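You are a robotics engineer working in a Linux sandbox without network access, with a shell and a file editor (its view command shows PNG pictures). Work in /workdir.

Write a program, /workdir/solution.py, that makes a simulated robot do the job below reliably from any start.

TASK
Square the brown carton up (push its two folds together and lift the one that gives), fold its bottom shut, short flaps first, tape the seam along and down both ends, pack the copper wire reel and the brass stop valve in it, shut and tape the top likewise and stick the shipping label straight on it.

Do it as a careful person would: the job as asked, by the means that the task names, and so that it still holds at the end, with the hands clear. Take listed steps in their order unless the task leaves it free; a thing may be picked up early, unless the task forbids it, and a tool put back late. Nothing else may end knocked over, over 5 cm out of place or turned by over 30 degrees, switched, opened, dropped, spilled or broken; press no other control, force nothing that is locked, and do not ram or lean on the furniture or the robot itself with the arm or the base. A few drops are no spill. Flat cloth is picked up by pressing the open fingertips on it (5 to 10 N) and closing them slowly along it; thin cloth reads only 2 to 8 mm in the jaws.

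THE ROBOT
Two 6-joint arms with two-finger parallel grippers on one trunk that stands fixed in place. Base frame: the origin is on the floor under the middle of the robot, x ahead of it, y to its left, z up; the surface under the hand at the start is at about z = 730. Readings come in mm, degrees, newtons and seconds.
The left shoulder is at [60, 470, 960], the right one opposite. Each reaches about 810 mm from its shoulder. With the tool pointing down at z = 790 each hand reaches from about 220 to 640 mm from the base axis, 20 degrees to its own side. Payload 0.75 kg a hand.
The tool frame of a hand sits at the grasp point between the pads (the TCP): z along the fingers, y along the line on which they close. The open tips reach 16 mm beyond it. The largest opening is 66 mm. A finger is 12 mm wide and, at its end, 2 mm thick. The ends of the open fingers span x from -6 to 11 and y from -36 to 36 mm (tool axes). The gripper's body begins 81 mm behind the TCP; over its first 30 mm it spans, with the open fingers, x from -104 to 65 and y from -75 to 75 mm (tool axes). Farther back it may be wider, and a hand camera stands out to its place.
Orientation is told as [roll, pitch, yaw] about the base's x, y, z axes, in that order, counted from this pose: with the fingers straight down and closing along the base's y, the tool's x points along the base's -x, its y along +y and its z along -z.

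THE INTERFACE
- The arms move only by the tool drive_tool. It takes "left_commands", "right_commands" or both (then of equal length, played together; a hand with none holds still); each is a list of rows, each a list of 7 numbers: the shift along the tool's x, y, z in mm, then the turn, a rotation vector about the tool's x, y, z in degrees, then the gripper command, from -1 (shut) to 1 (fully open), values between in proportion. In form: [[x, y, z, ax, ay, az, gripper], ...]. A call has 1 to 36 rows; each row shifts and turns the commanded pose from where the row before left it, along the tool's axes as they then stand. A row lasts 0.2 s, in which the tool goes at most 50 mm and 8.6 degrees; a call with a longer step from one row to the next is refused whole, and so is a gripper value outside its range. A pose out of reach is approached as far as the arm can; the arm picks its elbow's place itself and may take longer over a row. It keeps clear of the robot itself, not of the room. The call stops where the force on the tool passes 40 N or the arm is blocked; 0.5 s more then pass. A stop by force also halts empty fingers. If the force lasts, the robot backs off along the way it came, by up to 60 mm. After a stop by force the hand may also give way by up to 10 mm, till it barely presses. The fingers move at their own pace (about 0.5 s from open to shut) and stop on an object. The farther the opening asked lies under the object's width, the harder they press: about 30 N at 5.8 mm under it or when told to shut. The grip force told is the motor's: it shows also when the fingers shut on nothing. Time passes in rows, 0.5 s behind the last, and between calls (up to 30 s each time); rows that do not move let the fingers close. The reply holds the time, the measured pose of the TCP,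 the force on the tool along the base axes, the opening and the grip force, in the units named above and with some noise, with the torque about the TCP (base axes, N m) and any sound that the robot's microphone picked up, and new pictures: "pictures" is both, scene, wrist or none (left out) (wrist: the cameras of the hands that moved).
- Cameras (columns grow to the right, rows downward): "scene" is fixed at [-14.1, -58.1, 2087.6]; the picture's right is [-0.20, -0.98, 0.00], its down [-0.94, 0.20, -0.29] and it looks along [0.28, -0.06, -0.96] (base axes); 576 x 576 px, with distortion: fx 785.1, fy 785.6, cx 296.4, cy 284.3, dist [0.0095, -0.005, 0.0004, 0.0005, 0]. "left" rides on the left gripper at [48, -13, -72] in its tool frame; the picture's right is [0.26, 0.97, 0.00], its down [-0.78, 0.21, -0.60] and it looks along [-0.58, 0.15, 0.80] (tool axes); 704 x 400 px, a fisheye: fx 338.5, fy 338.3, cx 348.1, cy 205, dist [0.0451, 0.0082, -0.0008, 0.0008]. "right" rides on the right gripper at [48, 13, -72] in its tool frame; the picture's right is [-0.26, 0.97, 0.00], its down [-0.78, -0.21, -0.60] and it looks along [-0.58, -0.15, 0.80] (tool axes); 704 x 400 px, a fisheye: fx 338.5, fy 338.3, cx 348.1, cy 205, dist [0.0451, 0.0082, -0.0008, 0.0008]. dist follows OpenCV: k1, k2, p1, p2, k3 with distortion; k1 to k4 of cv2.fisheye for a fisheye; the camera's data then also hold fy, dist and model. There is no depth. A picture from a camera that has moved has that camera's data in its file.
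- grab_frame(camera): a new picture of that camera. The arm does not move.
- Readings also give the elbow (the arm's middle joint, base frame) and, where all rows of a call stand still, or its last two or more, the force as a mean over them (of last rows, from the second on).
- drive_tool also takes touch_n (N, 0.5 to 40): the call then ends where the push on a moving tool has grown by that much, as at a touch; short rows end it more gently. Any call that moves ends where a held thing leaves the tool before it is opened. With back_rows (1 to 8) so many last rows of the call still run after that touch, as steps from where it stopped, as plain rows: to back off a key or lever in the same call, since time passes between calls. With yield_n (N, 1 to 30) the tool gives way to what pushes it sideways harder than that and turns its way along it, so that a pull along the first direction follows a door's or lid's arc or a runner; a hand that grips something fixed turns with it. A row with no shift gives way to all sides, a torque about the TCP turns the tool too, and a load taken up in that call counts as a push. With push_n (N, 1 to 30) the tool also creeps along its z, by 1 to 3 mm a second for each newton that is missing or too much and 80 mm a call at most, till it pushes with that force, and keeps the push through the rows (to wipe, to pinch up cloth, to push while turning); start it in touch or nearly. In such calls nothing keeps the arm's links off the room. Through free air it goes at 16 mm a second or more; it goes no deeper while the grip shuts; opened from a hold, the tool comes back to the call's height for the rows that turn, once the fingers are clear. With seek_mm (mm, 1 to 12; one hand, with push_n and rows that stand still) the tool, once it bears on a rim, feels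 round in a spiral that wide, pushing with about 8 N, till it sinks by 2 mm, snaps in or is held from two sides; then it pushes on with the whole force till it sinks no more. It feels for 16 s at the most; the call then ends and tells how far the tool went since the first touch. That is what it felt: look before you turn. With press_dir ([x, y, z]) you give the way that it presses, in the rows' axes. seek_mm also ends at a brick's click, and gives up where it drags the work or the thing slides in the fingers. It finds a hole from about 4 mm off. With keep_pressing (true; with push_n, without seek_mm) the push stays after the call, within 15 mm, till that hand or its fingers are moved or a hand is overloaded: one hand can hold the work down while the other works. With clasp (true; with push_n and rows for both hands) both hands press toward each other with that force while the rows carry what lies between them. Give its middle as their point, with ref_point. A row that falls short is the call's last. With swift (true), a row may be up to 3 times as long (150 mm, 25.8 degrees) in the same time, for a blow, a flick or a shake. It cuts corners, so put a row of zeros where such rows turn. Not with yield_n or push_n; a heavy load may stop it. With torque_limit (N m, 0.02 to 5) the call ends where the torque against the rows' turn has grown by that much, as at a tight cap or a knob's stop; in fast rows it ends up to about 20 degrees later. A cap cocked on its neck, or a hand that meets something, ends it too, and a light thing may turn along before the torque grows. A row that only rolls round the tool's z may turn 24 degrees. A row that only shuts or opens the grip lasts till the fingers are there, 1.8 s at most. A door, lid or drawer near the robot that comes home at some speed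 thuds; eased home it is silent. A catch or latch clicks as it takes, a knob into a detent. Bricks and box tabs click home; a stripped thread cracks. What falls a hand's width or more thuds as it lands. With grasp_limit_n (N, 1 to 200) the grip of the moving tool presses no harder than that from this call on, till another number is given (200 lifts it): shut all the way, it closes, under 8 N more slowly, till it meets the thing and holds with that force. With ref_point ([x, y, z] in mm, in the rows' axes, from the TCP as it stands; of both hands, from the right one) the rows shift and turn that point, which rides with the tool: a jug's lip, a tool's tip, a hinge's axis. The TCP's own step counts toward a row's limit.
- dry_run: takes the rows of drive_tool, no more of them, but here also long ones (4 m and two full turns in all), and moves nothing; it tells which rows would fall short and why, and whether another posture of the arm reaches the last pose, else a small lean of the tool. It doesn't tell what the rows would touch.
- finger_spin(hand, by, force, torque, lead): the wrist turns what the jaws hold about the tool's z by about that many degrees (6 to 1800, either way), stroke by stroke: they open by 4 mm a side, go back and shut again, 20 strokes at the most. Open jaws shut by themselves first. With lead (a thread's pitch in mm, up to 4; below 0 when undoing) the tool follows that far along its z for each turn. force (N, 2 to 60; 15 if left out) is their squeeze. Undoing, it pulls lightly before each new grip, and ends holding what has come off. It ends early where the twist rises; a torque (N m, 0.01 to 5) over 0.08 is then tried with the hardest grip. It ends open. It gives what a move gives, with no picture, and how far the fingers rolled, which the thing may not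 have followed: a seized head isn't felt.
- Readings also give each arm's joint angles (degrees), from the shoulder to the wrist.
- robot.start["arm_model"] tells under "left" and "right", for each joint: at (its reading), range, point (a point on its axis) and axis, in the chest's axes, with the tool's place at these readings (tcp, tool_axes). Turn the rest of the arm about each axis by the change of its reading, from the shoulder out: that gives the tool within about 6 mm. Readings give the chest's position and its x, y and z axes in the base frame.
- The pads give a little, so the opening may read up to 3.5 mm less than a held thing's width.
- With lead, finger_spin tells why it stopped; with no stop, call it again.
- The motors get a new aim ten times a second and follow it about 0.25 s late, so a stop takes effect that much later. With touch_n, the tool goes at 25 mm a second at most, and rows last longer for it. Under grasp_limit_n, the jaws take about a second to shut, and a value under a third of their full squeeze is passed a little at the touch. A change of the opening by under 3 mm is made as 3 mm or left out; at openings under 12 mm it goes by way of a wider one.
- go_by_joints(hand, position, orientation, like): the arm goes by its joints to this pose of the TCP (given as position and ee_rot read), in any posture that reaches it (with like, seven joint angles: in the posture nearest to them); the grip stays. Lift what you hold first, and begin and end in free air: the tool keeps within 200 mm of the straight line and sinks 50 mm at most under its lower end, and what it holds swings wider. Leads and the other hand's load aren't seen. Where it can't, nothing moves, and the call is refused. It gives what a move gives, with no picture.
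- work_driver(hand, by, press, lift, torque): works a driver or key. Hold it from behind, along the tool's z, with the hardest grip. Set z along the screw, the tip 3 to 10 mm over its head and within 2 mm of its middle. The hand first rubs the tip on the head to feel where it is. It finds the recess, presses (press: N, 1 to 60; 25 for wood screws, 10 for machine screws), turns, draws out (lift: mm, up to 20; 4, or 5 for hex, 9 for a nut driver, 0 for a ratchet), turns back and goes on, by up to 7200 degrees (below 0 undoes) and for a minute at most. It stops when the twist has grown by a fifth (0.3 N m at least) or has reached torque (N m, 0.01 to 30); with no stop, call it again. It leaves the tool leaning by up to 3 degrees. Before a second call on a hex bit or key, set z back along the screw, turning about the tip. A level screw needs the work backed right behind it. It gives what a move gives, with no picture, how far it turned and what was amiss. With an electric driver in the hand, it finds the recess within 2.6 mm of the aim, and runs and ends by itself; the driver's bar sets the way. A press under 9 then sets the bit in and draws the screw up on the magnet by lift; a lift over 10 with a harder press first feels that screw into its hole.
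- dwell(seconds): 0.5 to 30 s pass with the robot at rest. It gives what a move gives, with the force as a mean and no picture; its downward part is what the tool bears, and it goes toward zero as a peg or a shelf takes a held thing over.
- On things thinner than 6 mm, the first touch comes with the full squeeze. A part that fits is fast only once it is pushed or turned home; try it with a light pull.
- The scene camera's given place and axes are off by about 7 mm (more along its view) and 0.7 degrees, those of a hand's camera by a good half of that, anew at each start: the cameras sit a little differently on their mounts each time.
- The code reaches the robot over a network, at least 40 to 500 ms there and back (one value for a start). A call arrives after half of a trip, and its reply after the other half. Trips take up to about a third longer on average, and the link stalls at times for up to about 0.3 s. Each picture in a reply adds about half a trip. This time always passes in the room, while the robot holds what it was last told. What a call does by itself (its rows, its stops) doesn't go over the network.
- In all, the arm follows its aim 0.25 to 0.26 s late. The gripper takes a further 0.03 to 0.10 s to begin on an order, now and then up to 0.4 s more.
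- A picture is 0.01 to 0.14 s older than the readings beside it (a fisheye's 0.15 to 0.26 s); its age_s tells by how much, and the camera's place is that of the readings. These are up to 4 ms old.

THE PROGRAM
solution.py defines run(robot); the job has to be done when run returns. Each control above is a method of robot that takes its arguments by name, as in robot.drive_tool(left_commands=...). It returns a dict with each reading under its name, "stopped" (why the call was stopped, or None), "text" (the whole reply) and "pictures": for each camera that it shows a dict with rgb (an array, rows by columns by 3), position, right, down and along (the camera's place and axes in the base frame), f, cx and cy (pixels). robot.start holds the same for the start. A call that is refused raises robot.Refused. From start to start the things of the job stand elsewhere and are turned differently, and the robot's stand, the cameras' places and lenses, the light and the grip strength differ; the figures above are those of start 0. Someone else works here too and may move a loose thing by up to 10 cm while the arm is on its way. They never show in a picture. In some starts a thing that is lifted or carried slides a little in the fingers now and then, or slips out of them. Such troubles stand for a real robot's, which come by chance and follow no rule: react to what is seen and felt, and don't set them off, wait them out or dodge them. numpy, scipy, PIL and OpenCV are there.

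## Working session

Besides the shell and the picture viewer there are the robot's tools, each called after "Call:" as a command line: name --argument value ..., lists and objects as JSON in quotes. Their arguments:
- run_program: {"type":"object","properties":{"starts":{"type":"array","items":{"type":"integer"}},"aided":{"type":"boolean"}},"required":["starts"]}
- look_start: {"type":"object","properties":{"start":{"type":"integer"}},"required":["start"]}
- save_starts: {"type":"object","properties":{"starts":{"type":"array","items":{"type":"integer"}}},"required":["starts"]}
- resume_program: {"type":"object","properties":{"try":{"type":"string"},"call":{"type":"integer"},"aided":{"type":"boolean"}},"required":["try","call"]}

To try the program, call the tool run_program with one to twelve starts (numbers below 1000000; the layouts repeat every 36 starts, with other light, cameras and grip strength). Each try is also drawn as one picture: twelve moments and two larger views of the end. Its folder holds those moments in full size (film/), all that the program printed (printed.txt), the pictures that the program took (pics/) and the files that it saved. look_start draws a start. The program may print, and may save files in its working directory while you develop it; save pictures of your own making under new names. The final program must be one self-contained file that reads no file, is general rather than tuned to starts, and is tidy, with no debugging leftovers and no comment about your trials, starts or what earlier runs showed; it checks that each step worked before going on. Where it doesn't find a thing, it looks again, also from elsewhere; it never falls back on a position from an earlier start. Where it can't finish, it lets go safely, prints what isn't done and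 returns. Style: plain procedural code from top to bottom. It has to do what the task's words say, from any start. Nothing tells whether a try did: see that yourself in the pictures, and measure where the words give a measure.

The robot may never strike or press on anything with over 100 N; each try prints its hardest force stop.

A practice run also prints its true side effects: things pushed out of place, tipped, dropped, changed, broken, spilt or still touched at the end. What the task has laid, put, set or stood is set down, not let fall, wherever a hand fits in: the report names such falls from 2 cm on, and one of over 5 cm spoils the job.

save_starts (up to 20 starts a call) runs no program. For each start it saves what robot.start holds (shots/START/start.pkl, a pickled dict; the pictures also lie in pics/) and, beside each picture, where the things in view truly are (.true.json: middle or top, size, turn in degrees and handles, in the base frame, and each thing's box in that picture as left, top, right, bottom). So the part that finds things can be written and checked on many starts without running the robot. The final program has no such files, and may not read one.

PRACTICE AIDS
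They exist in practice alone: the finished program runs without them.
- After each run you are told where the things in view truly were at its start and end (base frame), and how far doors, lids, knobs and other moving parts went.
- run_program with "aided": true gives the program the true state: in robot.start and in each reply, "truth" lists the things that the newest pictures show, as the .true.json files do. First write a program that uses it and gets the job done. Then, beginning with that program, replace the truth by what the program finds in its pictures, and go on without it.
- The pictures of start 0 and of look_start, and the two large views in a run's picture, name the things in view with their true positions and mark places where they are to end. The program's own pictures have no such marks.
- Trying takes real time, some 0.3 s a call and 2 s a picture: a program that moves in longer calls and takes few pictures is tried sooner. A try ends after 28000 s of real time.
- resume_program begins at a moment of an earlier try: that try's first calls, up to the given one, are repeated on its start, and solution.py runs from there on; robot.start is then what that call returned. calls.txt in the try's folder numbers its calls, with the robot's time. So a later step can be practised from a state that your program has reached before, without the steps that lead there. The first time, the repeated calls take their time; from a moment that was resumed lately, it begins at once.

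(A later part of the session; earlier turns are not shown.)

```bash
cd /workdir; cat src/b_camera.py src/c_find.py src/dev.py e39.py
```

```text
# ---------------------------------------------------------------- cameras

def project(view, points):
    """The pixels at which a view shows the points."""
    x, y, z = np.moveaxis((points - view["pose"][0]) @ view["pose"][1], -1, 0)
    k = view["dist"]
    if view["model"] == "fisheye":
        r = np.hypot(x, y) + 1e-9
        t = np.minimum(np.arctan2(r, z), 1.5)
        scale = t * np.polyval([*k[3::-1], 1], t * t) / r
    else:
        z = np.maximum(z, 1)
        r2 = np.minimum((x * x + y * y) / z**2, 1)
        scale = (1 + r2 * (k[0] + r2 * k[1])) / z
    return np.stack([view["cx"] + view["f"] * x * scale, view["cy"] + view["fy"] * y * scale], -1)


def rays(view, pixels):
    """The directions, in the camera's axes, that it sees at the pixels."""
    d = (pixels - [view["cx"], view["cy"]]) / [view["f"], view["fy"]]
    t = r = norm(d) + 1e-9
    fisheye = view["model"] == "fisheye"
    for _ in range(8):
        t = r / np.polyval([*view["dist"][3 if fisheye else 1::-1], 1], t * t)
    t = t if fisheye else np.arctan(t)
    return np.column_stack([d * (np.sin(t) / r)[:, None], np.cos(t)])


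def displaced(pose, error):
    return pose[0] + error[:3], Rotation.from_rotvec(error[3:], degrees=True).as_matrix() @ pose[1]


def camera_pose(view, errors):
    """Where a view was truly taken from. The errors are those of each arm's joints, shoulder and camera mount,
    and those of the scene camera, six of each."""
    if view["camera"] == "scene":
        return displaced(view["given"], errors[36:])
    hand = view["camera"]
    offset, shoulder, mount = errors[:36].reshape(2, 3, 6)[HANDS.index(hand)]
    p, axes = forward(hand, view["joints"][hand], SHOULDER[hand])
    mount = displaced((axes.T @ (view["given"][0] - p), axes.T @ view["given"][1]), mount)
    p, axes = forward(hand, view["joints"][hand] + offset, displaced(SHOULDER[hand], shoulder))
    return p + axes @ mount[0], axes @ mount[1]


def adopt(errors):
    STATE["errors"] = errors
    for hand, (offset, shoulder, _) in zip(HANDS, errors[:36].reshape(2, 3, 6)):
        ARM[hand].update(offset=offset, shoulder=displaced(SHOULDER[hand], shoulder))


def unhidden(view):
    """The part of a picture that neither arm covers."""
    free = np.ones(view["rgb"].shape[:2], np.uint8)
    for hand in HANDS:
        q = view["joints"][hand] + ARM[hand]["offset"]
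        p, axes = forward(hand, q)
        parts = [finger[k:k + 12] for finger in fingers(view["jaws"][hand]) for k in range(0, 24, 6)]
        parts += [shell(-28, 28, *sorted([s * view["jaws"][hand] / 2, s * (view["jaws"][hand] / 2 + 22)]), -70, -48, 8)
                  for s in (1, -1)]
        parts = [part @ axes.T + p for part in parts + ARM[hand]["carried"]]
        if hand != view["camera"]:
            parts += [middle + (shell(-1, 1, -1, 1, -1, 1, 0.5) * half) @ turn.T
                      for middle, turn, half in arm_solids(hand, q)[1:]]
        for part in parts:
            part = part[unit(part - view["pose"][0]) @ view["pose"][1][:, 2] > 0.1]
            if len(part) > 2:
                cv2.fillConvexPoly(free, cv2.convexHull(project(view, part).astype(np.int32)), 0)
    return cv2.erode(free, np.ones((13, 13)), borderValue=0)


def settle_view(view):
    view["pose"] = camera_pose(view, STATE["errors"])
    view["free"] = unhidden(view)
    return view


def photograph(*cameras):
    views = []
    for camera in cameras:
        picture = call("grab_frame", camera=camera)["pictures"][camera]
        u, _, v = np.linalg.svd(np.column_stack([picture["right"], picture["down"], picture["along"]]))
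        views.append(settle_view(dict(picture, camera=camera, given=(np.array(picture["position"]), u @ v),
                                      joints={hand: read_joints(hand) for hand in HANDS},
                                      jaws={hand: opening(hand) for hand in HANDS})))
    return views


def features(view):
    sift = cv2.SIFT_create(contrastThreshold=0.012)
    grey = cv2.resize(cv2.cvtColor(view["rgb"], cv2.COLOR_RGB2GRAY), None, fx=2, fy=2, interpolation=cv2.INTER_CUBIC)
    points, marks = sift.detectAndCompute(grey, cv2.resize(view["free"], None, fx=2, fy=2))
    best = [k for k in np.argsort([-point.response for point in points]) if 2.5 < points[k].size < 24][:1000]
    if not best:
        return np.zeros((0, 3)), np.zeros((0, 128))
    pixels = (np.array([points[k].pt for k in best]) - 0.75) / 2
    return rays(view, pixels), np.sqrt(marks[best] / marks[best].sum(1, keepdims=True))


def match(views, found, slack):
    """Follows features from view to view; gives each sighting's view, point and direction."""
    first = np.cumsum([0] + [len(directions) for directions, _ in found])
    links = [np.zeros((2, 0), int)]
    for i, j in zip(*np.triu_indices(len(views), 1)):
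        base = views[j]["pose"][0] - views[i]["pose"][0]
        if norm(base) < 20 or min(len(found[i][0]), len(found[j][0])) < 2:
            continue
        a, b = (found[k][0] @ views[k]["pose"][1].T for k in (i, j))
        possible = (np.abs(unit(np.cross(base, a)) @ b.T) < slack) & ((a @ base)[:, None] > b @ base)
        unlike = np.where(possible, 1 - found[i][1] @ found[j][1].T, 1)
        partner, (least, second) = unlike.argmin(1), np.partition(unlike, 1, axis=1)[:, :2].T
        good = np.flatnonzero((least < np.minimum(0.55 * second, 0.1))
                              & (unlike.argmin(0)[partner] == np.arange(len(a))))
        if len(good) < 12:
            continue
        pa, pb = found[i][0][good], found[j][0][partner[good]]
        agree = cv2.findEssentialMat(pa[:, :2] / pa[:, 2:], pb[:, :2] / pb[:, 2:], np.eye(3), cv2.RANSAC, 0.999, 0.005)[1]
        if agree is not None and (agree > 0).sum() >= 10:
            good = good[agree.ravel() > 0]
            links.append(np.array([first[i] + good, first[j] + partner[good]]))
    links = np.hstack(links)
    track = connected_components(coo_matrix((np.ones(links.shape[1]), links), (first[-1], first[-1])), False)[1]
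    seen = np.bincount(track)[track] >= 2
    return (np.repeat(np.arange(len(views)), np.diff(first))[seen], np.unique(track[seen], return_inverse=True)[1],
            np.vstack([directions for directions, _ in found])[seen])


def total(index, values):
    sums = np.zeros((index.max() + 1, *values.shape[1:]))
    np.add.at(sums, index, values)
    return sums


def adjust(views, sightings, errors, tolerances):
    """Bundle adjustment of the errors; also gives the points seen and by how many pixels each sighting misses."""
    camera, point, direction = sightings
    likely = np.r_[np.tile(np.r_[0.7, 0.4, 0.4, 2, 1.2, 1.8, np.repeat([2, 0.3, 4, 0.3], 3)], 2), np.repeat([6, 0.5], 3)]
    cloud = None
    for tolerance in tolerances:
        (p, axes), *nudged = [[np.array(part) for part in zip(*[camera_pose(view, errors + nudge) for view in views])]
                              for nudge in 1e-3 * np.eye(43, 42, -1)]
        motion = 1e3 * np.stack([np.hstack([p2 - p, Rotation.from_matrix(axes2 @ axes.transpose(0, 2, 1)).as_rotvec()])
                                 for p2, axes2 in nudged], -1)
        ray = np.einsum("nij,nj->ni", axes[camera], direction)
        if cloud is None:
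            across = np.eye(3) - ray[:, :, None] * ray[:, None]
            cloud = np.linalg.solve(total(point, across) + 1e-4 * np.eye(3),
                                    total(point, across @ p[camera, :, None]) + 1e-4 * np.c_[[600, 0, TABLE]])[..., 0]
        sight = cloud[point] - p[camera]
        miss = 340 * (unit(sight) - ray)
        weight = (1 / (tolerance**2 + norm(miss)**2))[:, None, None]
        by_point = 340 * (np.eye(3) - unit(sight)[:, :, None] * unit(sight)[:, None]) / norm(sight)[:, None, None]
        by_error = np.concatenate([-by_point, 340 * np.cross(np.eye(3), ray[:, None])], 2) @ motion[camera]
        both = np.concatenate([by_error, miss[:, :, None]], 2)
        coupling = total(point, weight * by_point @ both)
        solved = np.linalg.solve(total(point, weight * by_point @ by_point) + 1e-5 * np.eye(3), coupling)
        normal = (weight * both).reshape(-1, 43).T @ both.reshape(-1, 43)
        normal -= coupling.reshape(-1, 43).T @ solved.reshape(-1, 43)
        step = -np.linalg.solve(normal[:42, :42] + np.diag(likely**-2), normal[:42, 42] + errors / likely**2)
        errors, cloud = errors + step, cloud - solved @ np.r_[step, 1]
    return errors, cloud, norm(miss)


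def calibrate(views):
    """Finds the errors of the joints' readings and of the cameras' mounts from what the views have in common."""
    found = [features(view) for view in views]
    for slack, tolerances in ((0.15, (20, 20, 10, 5, 3, 2, 1, 1)), (0.01, (3, 2, 1, 1, 0.7, 0.7))):
        sightings = match(views, found, slack)
        if len(sightings[0]) < 100:
            return False
        errors, cloud, miss = adjust(views, sightings, STATE["errors"], tolerances)
        adopt(errors)
        for view in views:
            settle_view(view)
    STATE['cloud'] = cloud, sightings, miss
    agreeing = np.bincount(sightings[0][miss < 1], minlength=len(views))
    return all(sum(n > 20 for n, view in zip(agreeing, views) if view["camera"] == hand) >= 5 for hand in HANDS)


# ---------------------------------------------------------------- finding things
# A shape is a list of marks (cue, weight, points, tangents) in the thing's own axes, and the solids that hide them.
# A place is (x, y, z, yaw).

def sample(picture, pixels):
    flat = pixels.reshape(-1, 2).astype(np.float32)
    padded = np.resize(flat, (len(flat) // 1000 + 1, 1000, 2))
    values = cv2.remap(picture, padded, None, cv2.INTER_LINEAR)
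    return values.reshape(-1, *picture.shape[2:])[:len(flat)].reshape(pixels.shape[:-1] + picture.shape[2:])


def brightness(view):
    return np.log(cv2.GaussianBlur(view["rgb"].astype(np.float32), (0, 0), 0.7) + 8)


def learn_colours(views):
    """Notes the table's colour in each camera; all colours are judged against it."""
    points = grid(np.arange(300, 640, 10), np.arange(-560, 300, 10), [TABLE])
    for camera in (*HANDS, "scene"):
        colours = [sample(brightness(view), project(view, points))[sample(view["free"], project(view, points)) > 0]
                   for view in views if view["camera"] == camera]
        STATE[camera + " colour"] = np.median(np.vstack(colours), 0)


def ramp(value, start, end):
    return np.clip((value - start) / (end - start), 0, 1)


def edge_map(view):
    """Thin edges, each as the cosine and sine of twice its direction."""
    gx, gy = (cv2.Sobel(brightness(view), cv2.CV_32F, k, 1 - k, scale=1 / 8) for k in (1, 0))
    twice = np.dstack([(gy * gy - gx * gx).mean(2), -2 * (gx * gy).mean(2)])
    power = norm(twice) + 1e-12
    angle = np.arctan2(twice[..., 1], twice[..., 0]) / 2
    here, across = np.dstack(np.indices(power.shape)[::-1]), np.dstack([-np.sin(angle), np.cos(angle)])
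    crest = (power >= sample(power, here + across)) & (power > sample(power, here - across)) & (view["free"] > 0)
    return twice * (crest / (power + 0.012**2))[..., None]


def cue_map(view, cue, blur):
    """How far each pixel shows a cue, blurred over so many pixels."""
    maps = view.setdefault("maps", {})
    if not maps:
        r, g, b = np.moveaxis(brightness(view) - STATE[view["camera"] + " colour"], -1, 0)
        grey, light = ramp(b - r, 0.2, 0.35), ramp((r + g + b) / 3, 0, 0.2)
        maps.update(red=ramp(r - g, 0.15, 0.35), yellow=ramp(g - b, 0.08, 0.22), grey=grey, white=grey * light,
                    dark=grey * (1 - light), edge=edge_map(view))
    if (cue, blur) not in maps:
        smooth = cv2.GaussianBlur(maps[cue].astype(np.float32), (0, 0), blur)
        maps[cue, blur] = np.tanh(3.5 * blur * smooth) if cue == "edge" else smooth
    return maps[cue, blur]


def hidden(points, eye, solids):
    covered = np.zeros(len(points), bool)
    for middle, axes, half in solids:
        start, way = (points - middle) @ axes, (eye - points) @ axes + 1e-9
        bounds = np.sort([(0.4 - half - start) / way, (half - 0.4 - start) / way], axis=0)
        covered |= np.maximum(bounds[0].max(1), 0) < np.minimum(bounds[1].min(1), 1)
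    return covered


def agreement(views, shape, places, blur):
    """How well the views show a shape at each of the places, from 0 to 1; the blur is in mm."""
    marks, solids = shape
    middle = places.mean(0)
    turns = Rotation.from_rotvec(places[:, 3:] * Z, degrees=True).as_matrix().transpose(0, 2, 1)
    sums = np.zeros((len(marks), 2, len(places)))
    for view in views:
        eye = (view["pose"][0] - middle[:3]) @ rot(Z, middle[3])
        for k, (cue, _, points, tangents) in enumerate(marks):
            seen = ~hidden(points, eye, solids)
            if not seen.any():
                continue
            spots = points[seen] @ turns + places[:, None, :3]
            pixels = project(view, spots)
            scale = view["f"] / norm(eye - points.mean(0))
            value = sample(cue_map(view, cue, 1.5 ** round(np.log(max(blur * scale, 1)) / np.log(1.5))), pixels)
            if tangents is not None:
                u, v = np.moveaxis(unit(project(view, spots + tangents[seen] @ turns) - pixels + 1e-9), -1, 0)
                value = value[..., 0] * (u * u - v * v) + value[..., 1] * 2 * u * v
            weight = sample(view["free"], pixels) * scale / len(points)
            sums[k] += (weight * value).sum(1), weight.sum(1)
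    weights = np.array([mark[1] for mark in marks])
    return weights @ (sums[:, 0] / (sums[:, 1] + 0.15)) / weights[weights > 0].sum()


def refine(views, shape, place, step, turn):
    """Climbs from a place to the best one near it, in ever finer steps."""
    while True:
        for _ in range(4):
            places = place + grid([0, -1, 1], [0, -1, 1], [0], [0, -1, 1]) * [step, step, 0, turn]
            scores = agreement(views, shape, places, step)
            place = places[scores.argmax()]
            if scores.argmax() == 0:
                break
        if step < 0.6:
            return place, scores.max()
        step, turn = step / 2, turn / 2


def search(views, shape, near, span, swing, step=8):
    """The best place for a shape within span (x, y) and swing of a given one, and its score."""
    turn = min(25, np.degrees(1.3 * step / max(norm(mark[2][:, :2]).max() for mark in shape[0])))
    steps = [np.arange(-(reach // k), reach // k + 1) * k for reach, k in zip([*span, swing], (step, step, turn))]
    shifts = grid(steps[0], steps[1], [0], [0])
    places = [near + shifts + [0, 0, 0, yaw] for yaw in steps[2]]
    sparse = [(cue, weight, points[::3], None if tangents is None else tangents[::3])
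              for cue, weight, points, tangents in shape[0]], shape[1]
    scores = np.hstack([agreement(views, sparse, batch, step / 2) for batch in places])
    places, found = np.vstack(places), []
    for _ in range(3):
        best = places[scores.argmax()]
        found.append(refine(views, shape, best, step / 2, turn / 2 * (swing > 0)))
        scores[norm((places - best) * [1, 1, 0, step / turn]) < 2.5 * step] = -1
    return max(found, key=lambda pair: pair[1])


def patch(cue, weight, xs, ys, z):
    return cue, weight, grid(xs, ys, [z]), None


def ring(cue, weight, radius, z, middle=(0, 0)):
    angles = np.arange(0, 360, 15)
    tangents = heading(angles + 90) if cue == "edge" else None
    return cue, weight, radius * heading(angles) + [*middle, z], tangents


def lines(weight, segments, pitch=8):
    counts = [max(1, round(norm(np.subtract(b, a)) / pitch)) for a, b in segments]
    points = [np.linspace(a, b, 2 * n + 1)[1::2] for (a, b), n in zip(segments, counts)]
    return "edge", weight, np.vstack(points), np.repeat([unit(np.subtract(b, a)) for a, b in segments], counts, 0)


def rectangle(x0, x1, y0, y1, z):
    corners = [(x0, y0, z), (x1, y0, z), (x1, y1, z), (x0, y1, z)]
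    return list(zip(corners, corners[1:] + corners[:1]))


def flat_carton():
    """The flat carton: x from its left fold at -112 to its right one at 262."""
    cuts, creases = [((-112, -47, 6), (-112, 47, 6)), ((262, -51, 13), (262, 51, 13))], [((40, -47, 13), (40, 47, 13))]
    for s in (1, -1):
        for (x0, z0), (x1, z1), hinge in (((-108, 8), (38, 13), 47), ((43, 13), (258.5, 13), 51)):
            corners = [(x, s * y, z) for x, y, z in ((x0, hinge, z0), (x0, hinge + 76, z0), (x1, hinge + 76, z1),
                                                     (x1, hinge, z1))]
            cuts += zip(corners, corners[1:])
            creases.append((corners[0], corners[3]))
    return [lines(3, cuts), lines(1, creases)], []


LABEL_MARGIN = np.r_[-35:-31:2, 33:37:2]
VALVE_ENDS = np.r_[-33:-18:4, 21:36:4]
SHAPES = {
    "carton": flat_carton(),
    "reel": ([ring("grey", 1, 12, 38), ring("grey", 2, 22, 38), ring("grey", -2, 35, 38), ring("edge", 3, 27, 38),
              ring("red", 1, 5, 17)], []),
    "valve": ([ring("red", 3, 14, 39), ring("red", -2, 24, 39), ring("edge", 2, 16, 39),
               patch("yellow", 3, VALVE_ENDS, [-7, 0, 7], 19), patch("yellow", -2, VALVE_ENDS, [-26, 26], 19)], []),
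    "gun": ([ring("red", 2, 30, 53, (36, 8)), ring("yellow", 1, 46, 53, (36, 8)), ring("red", -1, 46, 53, (36, 8)),
             ring("edge", 2, 37.5, 53, (36, 8)), ring("edge", 1, 55, 53, (36, 8)), ring("edge", 1, 12.5, 53, (141, -51)),
             patch("red", 2, np.arange(-145, -30, 10), [-22, -13], 45), lines(1, rectangle(-152, -25, -27, -8, 44))], []),
    "label": ([patch("white", 2, LABEL_MARGIN, np.arange(-50, 55, 10), 75), lines(3, rectangle(-38, 38, -57, 57, 75)),
               patch("dark", 1, [-48, 48], np.arange(-15, 75, 8), 75), patch("dark", 1, np.arange(-40, 45, 8), [68], 75),
               patch("white", -1, np.arange(-40, 45, 8), [-66, 66], 75)], []),
}
REGIONS = {  # where to search first: the middle, and how far from it in x, y and yaw
    "carton": ((430, -100, TABLE, -90), (170, 230), 50), "gun": ((480, -470, TABLE, 0), (180, 270), 50),
    "reel": ((420, 150, TABLE, 0), (220, 320), 0), "valve": ((420, 150, TABLE, 0), (220, 320), 90),
    "label": ((530, 150, TABLE, -90), (180, 240), 60),
}


def best_views(views, place, count):
    """The views that show a place best: nearest, most from above and least covered."""
    points = place[:3] + grid(*[np.arange(-60, 61, 20)] * 2, [30])
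    worth = [sample(view["free"], project(view, points)).mean() * view["f"] * (view["pose"][0] - place[:3])[2]
             / norm(view["pose"][0] - place[:3])**2 for view in views]
    return [views[k] for k in np.argsort(worth)[::-1][:count] if worth[k] > 0]


# ================================================================ DEV
import pickle, glob, os, time, traceback
np.set_printoptions(precision=0, suppress=True, linewidth=200)
DEV = {'log': [], 'truth': {}, 'moves': 0, 'marks': [], 'cases': []}
def say(*a): print(*a, file=open('say.txt', 'a'))
_call = call
def _note(r, control):
    for t in r.get('truth') or []: DEV['truth'][t['name'].replace('brown carton ', '')] = dict(t, t=STATE.get('reply', r).get('time_s'))
    DEV['log'].append(dict({k: v for k, v in r.items() if k not in ('pictures', 'arm_model')}, control=control, arm={h: dict(ARM[h]) for h in HANDS},
                           pics={k: {a: b for a, b in v.items() if a != 'rgb'} for k, v in (r.get('pictures') or {}).items()}))
def call(control, **arguments):
    r = _call(control, **arguments)
    if control != 'grab_frame': DEV['moves'] += 1
    _note(r, control)
    if r.get('stopped') or r.get('heard'): say(f"   #{DEV['moves']} t{r['time_s']}", (r.get('stopped') or '')[:120], r.get('heard') or '')
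    return r
def T(n): return DEV['truth'][n]
def dump():
    pickle.dump({k: DEV[k] for k in ('log', 'marks', 'cases', 'truth')}, open('log.pkl', 'wb'))
SURVEY = [[29, -12, 131, 108, 23, 11], [24, 30, 73, 25, 72, -91], [49, 9, 107, -51, 64, -85],
          [25, -17, 131, -52, 46, -83], [-11, -8, 107, 32, 74, -26], [-43, 1, 130, 68, 97, -23],
          [-1, 18, 76, 39, 93, 32], [22, 34, 54, 3, 83, 34], [36, 36, 52, 27, 88, 44]]
def run(robot):
    _note(robot.start,'start'); wake(robot)
    ROOM['unknown']=solid((600,0,790),(900,3000,120))
    try:
        for h in HANDS: set_jaws(h,0,0)
        for k,q in enumerate(SURVEY):
            travel(q,q); set_jaws(LEFT,0,1)
            for c in HANDS+(('scene',) if k in(4,5) else ()): call('grab_frame',camera=c)
    except Trouble as e: say('ERR',e)
    finally: dump()
```

```bash
cd /workdir; for f in lib2.py gunlib.py fliplib.py; do echo "#### $f"; cat $f; done
```

```text
#### lib2.py
def box():
    """centre of the walls, long direction (front wall's), short direction, from truth"""
    snap('scene'); f=np.array(T('brown carton')['centre']); b=np.array(T('back wall')['centre']); a=T('brown carton')['yaw']
    e=np.array([cos(a),sin(a),0]); return (f+b)/2,e,unit((b-f)*[1,1,0])
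def stick(p,az,el,roll=0):
    """tip at p, pointing toward azimuth az, el below the level; roll 0 = D405 up"""
    z=np.array([cos(el)*cos(az),cos(el)*sin(az),-sin(el)]); x=-np.array([sin(el)*cos(az),sin(el)*sin(az),cos(el)])
    R=frame(z,x=x)@rot(Z,roll); return (np.array(p,float)-R@[2,0,16],R)
def azim(v): return np.degrees(np.arctan2(v[1],v[0]))
def dirn(a): return np.array([cos(a),sin(a),0])
def hinge(name):
    """hinge point and inward direction of a flap, from truth"""
    t=T(name); O=(np.array(T('brown carton')['centre'])+T('back wall')['centre'])/2
    u=unit(np.cross(t['axis'],Z)); p=np.array(t['pivot'],float)
    return p,(u if u@(O-p)>0 else -u)
def hook(H,u,ph,r,el,off=0,F=(0,0),side=1):
    """back of the shut fingers on a flap that stands at ph; the tool points out of the box"""
    d=cos(ph)*Z+sin(ph)*u; n=sin(ph)*Z-cos(ph)*u
    R=frame(-cos(el)*u-sin(el)*Z,x=side*np.cross(Z,u)); a=el-20; fl=-cos(a)*u-sin(a)*Z
    if ph<90-a: p=H+76*d+2*n+(76-r)*fl+off*(cos(a)*Z-sin(a)*u)
    else: p=H+r*d+(2+off)*n
    return (p+2*(-sin(el)*u+cos(el)*Z)-R@[2,0,16],R,-F[0]*Z+F[1]*u)
def straddle(H,u,depth,inner,w,side=1,F=0,el=90):
    """jaws across a wall, opened w, the inner fingertip at inner from the wall's middle and depth under the hinge"""
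    R=frame(-cos(el)*u-sin(el)*Z,x=side*np.cross(Z,u)); y=sin(el)*u-cos(el)*Z
    return (H+inner*u-depth*Z-w/2*y-R@[2,0,16],R,-F*Z)
def jaws(w): return float(np.clip(w/33-1,-1,1))
def longs(O,e,th,r,off,f=0,el=30):
    out=[];l=np.cross(Z,e);H=O*[1,1,0]+907*Z
    for sg in(1,-1):
        d=cos(th)*Z-sin(th)*sg*l; n=sin(th)*Z+cos(th)*sg*l
        out.append((*stick(H+sg*77*l+r*d+(2+off)*n,azim(e)-90*sg,el),-f*n))
    return out
#### gunlib.py
def held(piv,ga=-48,sgn=1,gc=-3):
    """axes (a,b,c) and origin of the gun in the tool frame"""
    a=np.array([-sgn*cos(piv),0,sin(piv)]); b=-sgn*Y; G=np.column_stack([a,b,np.cross(b,a)])
    return G,np.array([2,0,8])-G@[ga,17,gc]
ROLLER=np.array([141,50,-1.])
def gunpose(hold,p,t,lean):
    """tool pose that puts the roller's middle at p, to roll along t, the handle leading by lean"""
    a=-cos(lean)*Z-sin(lean)*t; b=cos(lean)*t-sin(lean)*Z; R=np.column_stack([a,b,np.cross(b,a)])@hold[0].T
    return (p-R@(hold[1]+hold[0]@ROLLER),R)
def gunstate():
    t=T('red tape gun'); p,R=pose('right'); c=R.T@(t['centre']-p); h=R.T@(t['handles'][0]-p); d=c-h
    return f"      gun t{t['tilt']} {t['foot_top_z']} tool: c{c} h{h} piv {np.degrees(np.arctan2(d[2],-d[0])):.1f} turn {np.degrees(np.arctan2(d[1],np.hypot(d[0],d[2])))-10.2:.1f} w{S['r']['right_gripper_width']} M{S['r']['right_ft_torque']}"
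def about(P,c,axis,deg,d=0): M=rot(axis,deg); return (c+M@(P[0]-c)+d,M@P[1])
def taper(top,t,hold):
    h='right'; l=np.cross(t,Z); AT[h]=hold[1]+hold[0]@ROLLER
    W=lambda s,z,lean,ft=0,fz=0,y=0:(*gunpose(hold,top+s*t+z*Z+y*l,t,lean),ft*t-fz*Z)
    def do(*ways,**k):
        S['quiet']=1;r=go(right=[W(*w) for w in ways],step=k.pop('step',5),turn=k.pop('turn',3),pictures=k.pop('pictures','scene'),**k);p,R=pose(h);d=p+R@AT[h]-top;S['quiet']=0
        say(f"#{len(S['log'])-1}",ways[-1],'at',np.array([d@t,d@l,d[2]]),'F',force(h),gunstate().split('piv')[1].split('M')[0],r.get('heard',''),(r['stopped'] or '')[:30],state())
    return do
#### fliplib.py
def clasp(C,e,th,el,w=60,f=0,off=0,sense=1):
    """both hands on the long walls at C; their fingertip line is turned by th about the cross axis"""
    l=np.cross(Z,e); out=[]
    for h,sg in(('left',1),('right',-1)):
        down=rot(l,sense*th)@Z; z=-sg*l*cos(el)-down*sin(el); x=down*cos(el)-sg*l*sin(el)
        R=frame(z,x=x); out.append((C+sg*(79+off)*l-R@[2.5+5.5*np.clip(el/5,-1,1),0,16],R,-sg*f*l))
    return out
def look(h,cam,at,up=Z):
    """tool pose whose camera at cam looks at the point"""
    s=SIDE[h]; C=np.column_stack([[.26*s,.97,0],[-.78,.21*s,-.6],[-.58,.15*s,.8]]); u,_,v=np.linalg.svd(C); C=u@v
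    z=unit(np.array(at,float)-cam); R=frame(z,x=np.cross(up,z))@C.T
    return (np.array(cam,float)-R@[48,-13*s,-72],R)
def lathe(C,e,th,el,f=0,off=0,ell=None):
    return clasp(C,e,180,-(15 if ell is None else ell),f=f,off=off,sense=-1)[0],clasp(C,e,th,-el,f=f,off=off,sense=-1)[1]
def both(W,**k): return go([w[0] for w in W],[w[1] for w in W],**k)
def boxpose():
    snap('scene'); P={n:np.array(T(n)['centre']) for n in('brown carton','back wall','left wall','right wall') if T(n)['t']==S['log'][-1].get('time_s',T(n)['t'])}
    return (T('brown carton')['centre']+np.array(T('back wall')['centre']))/2
```

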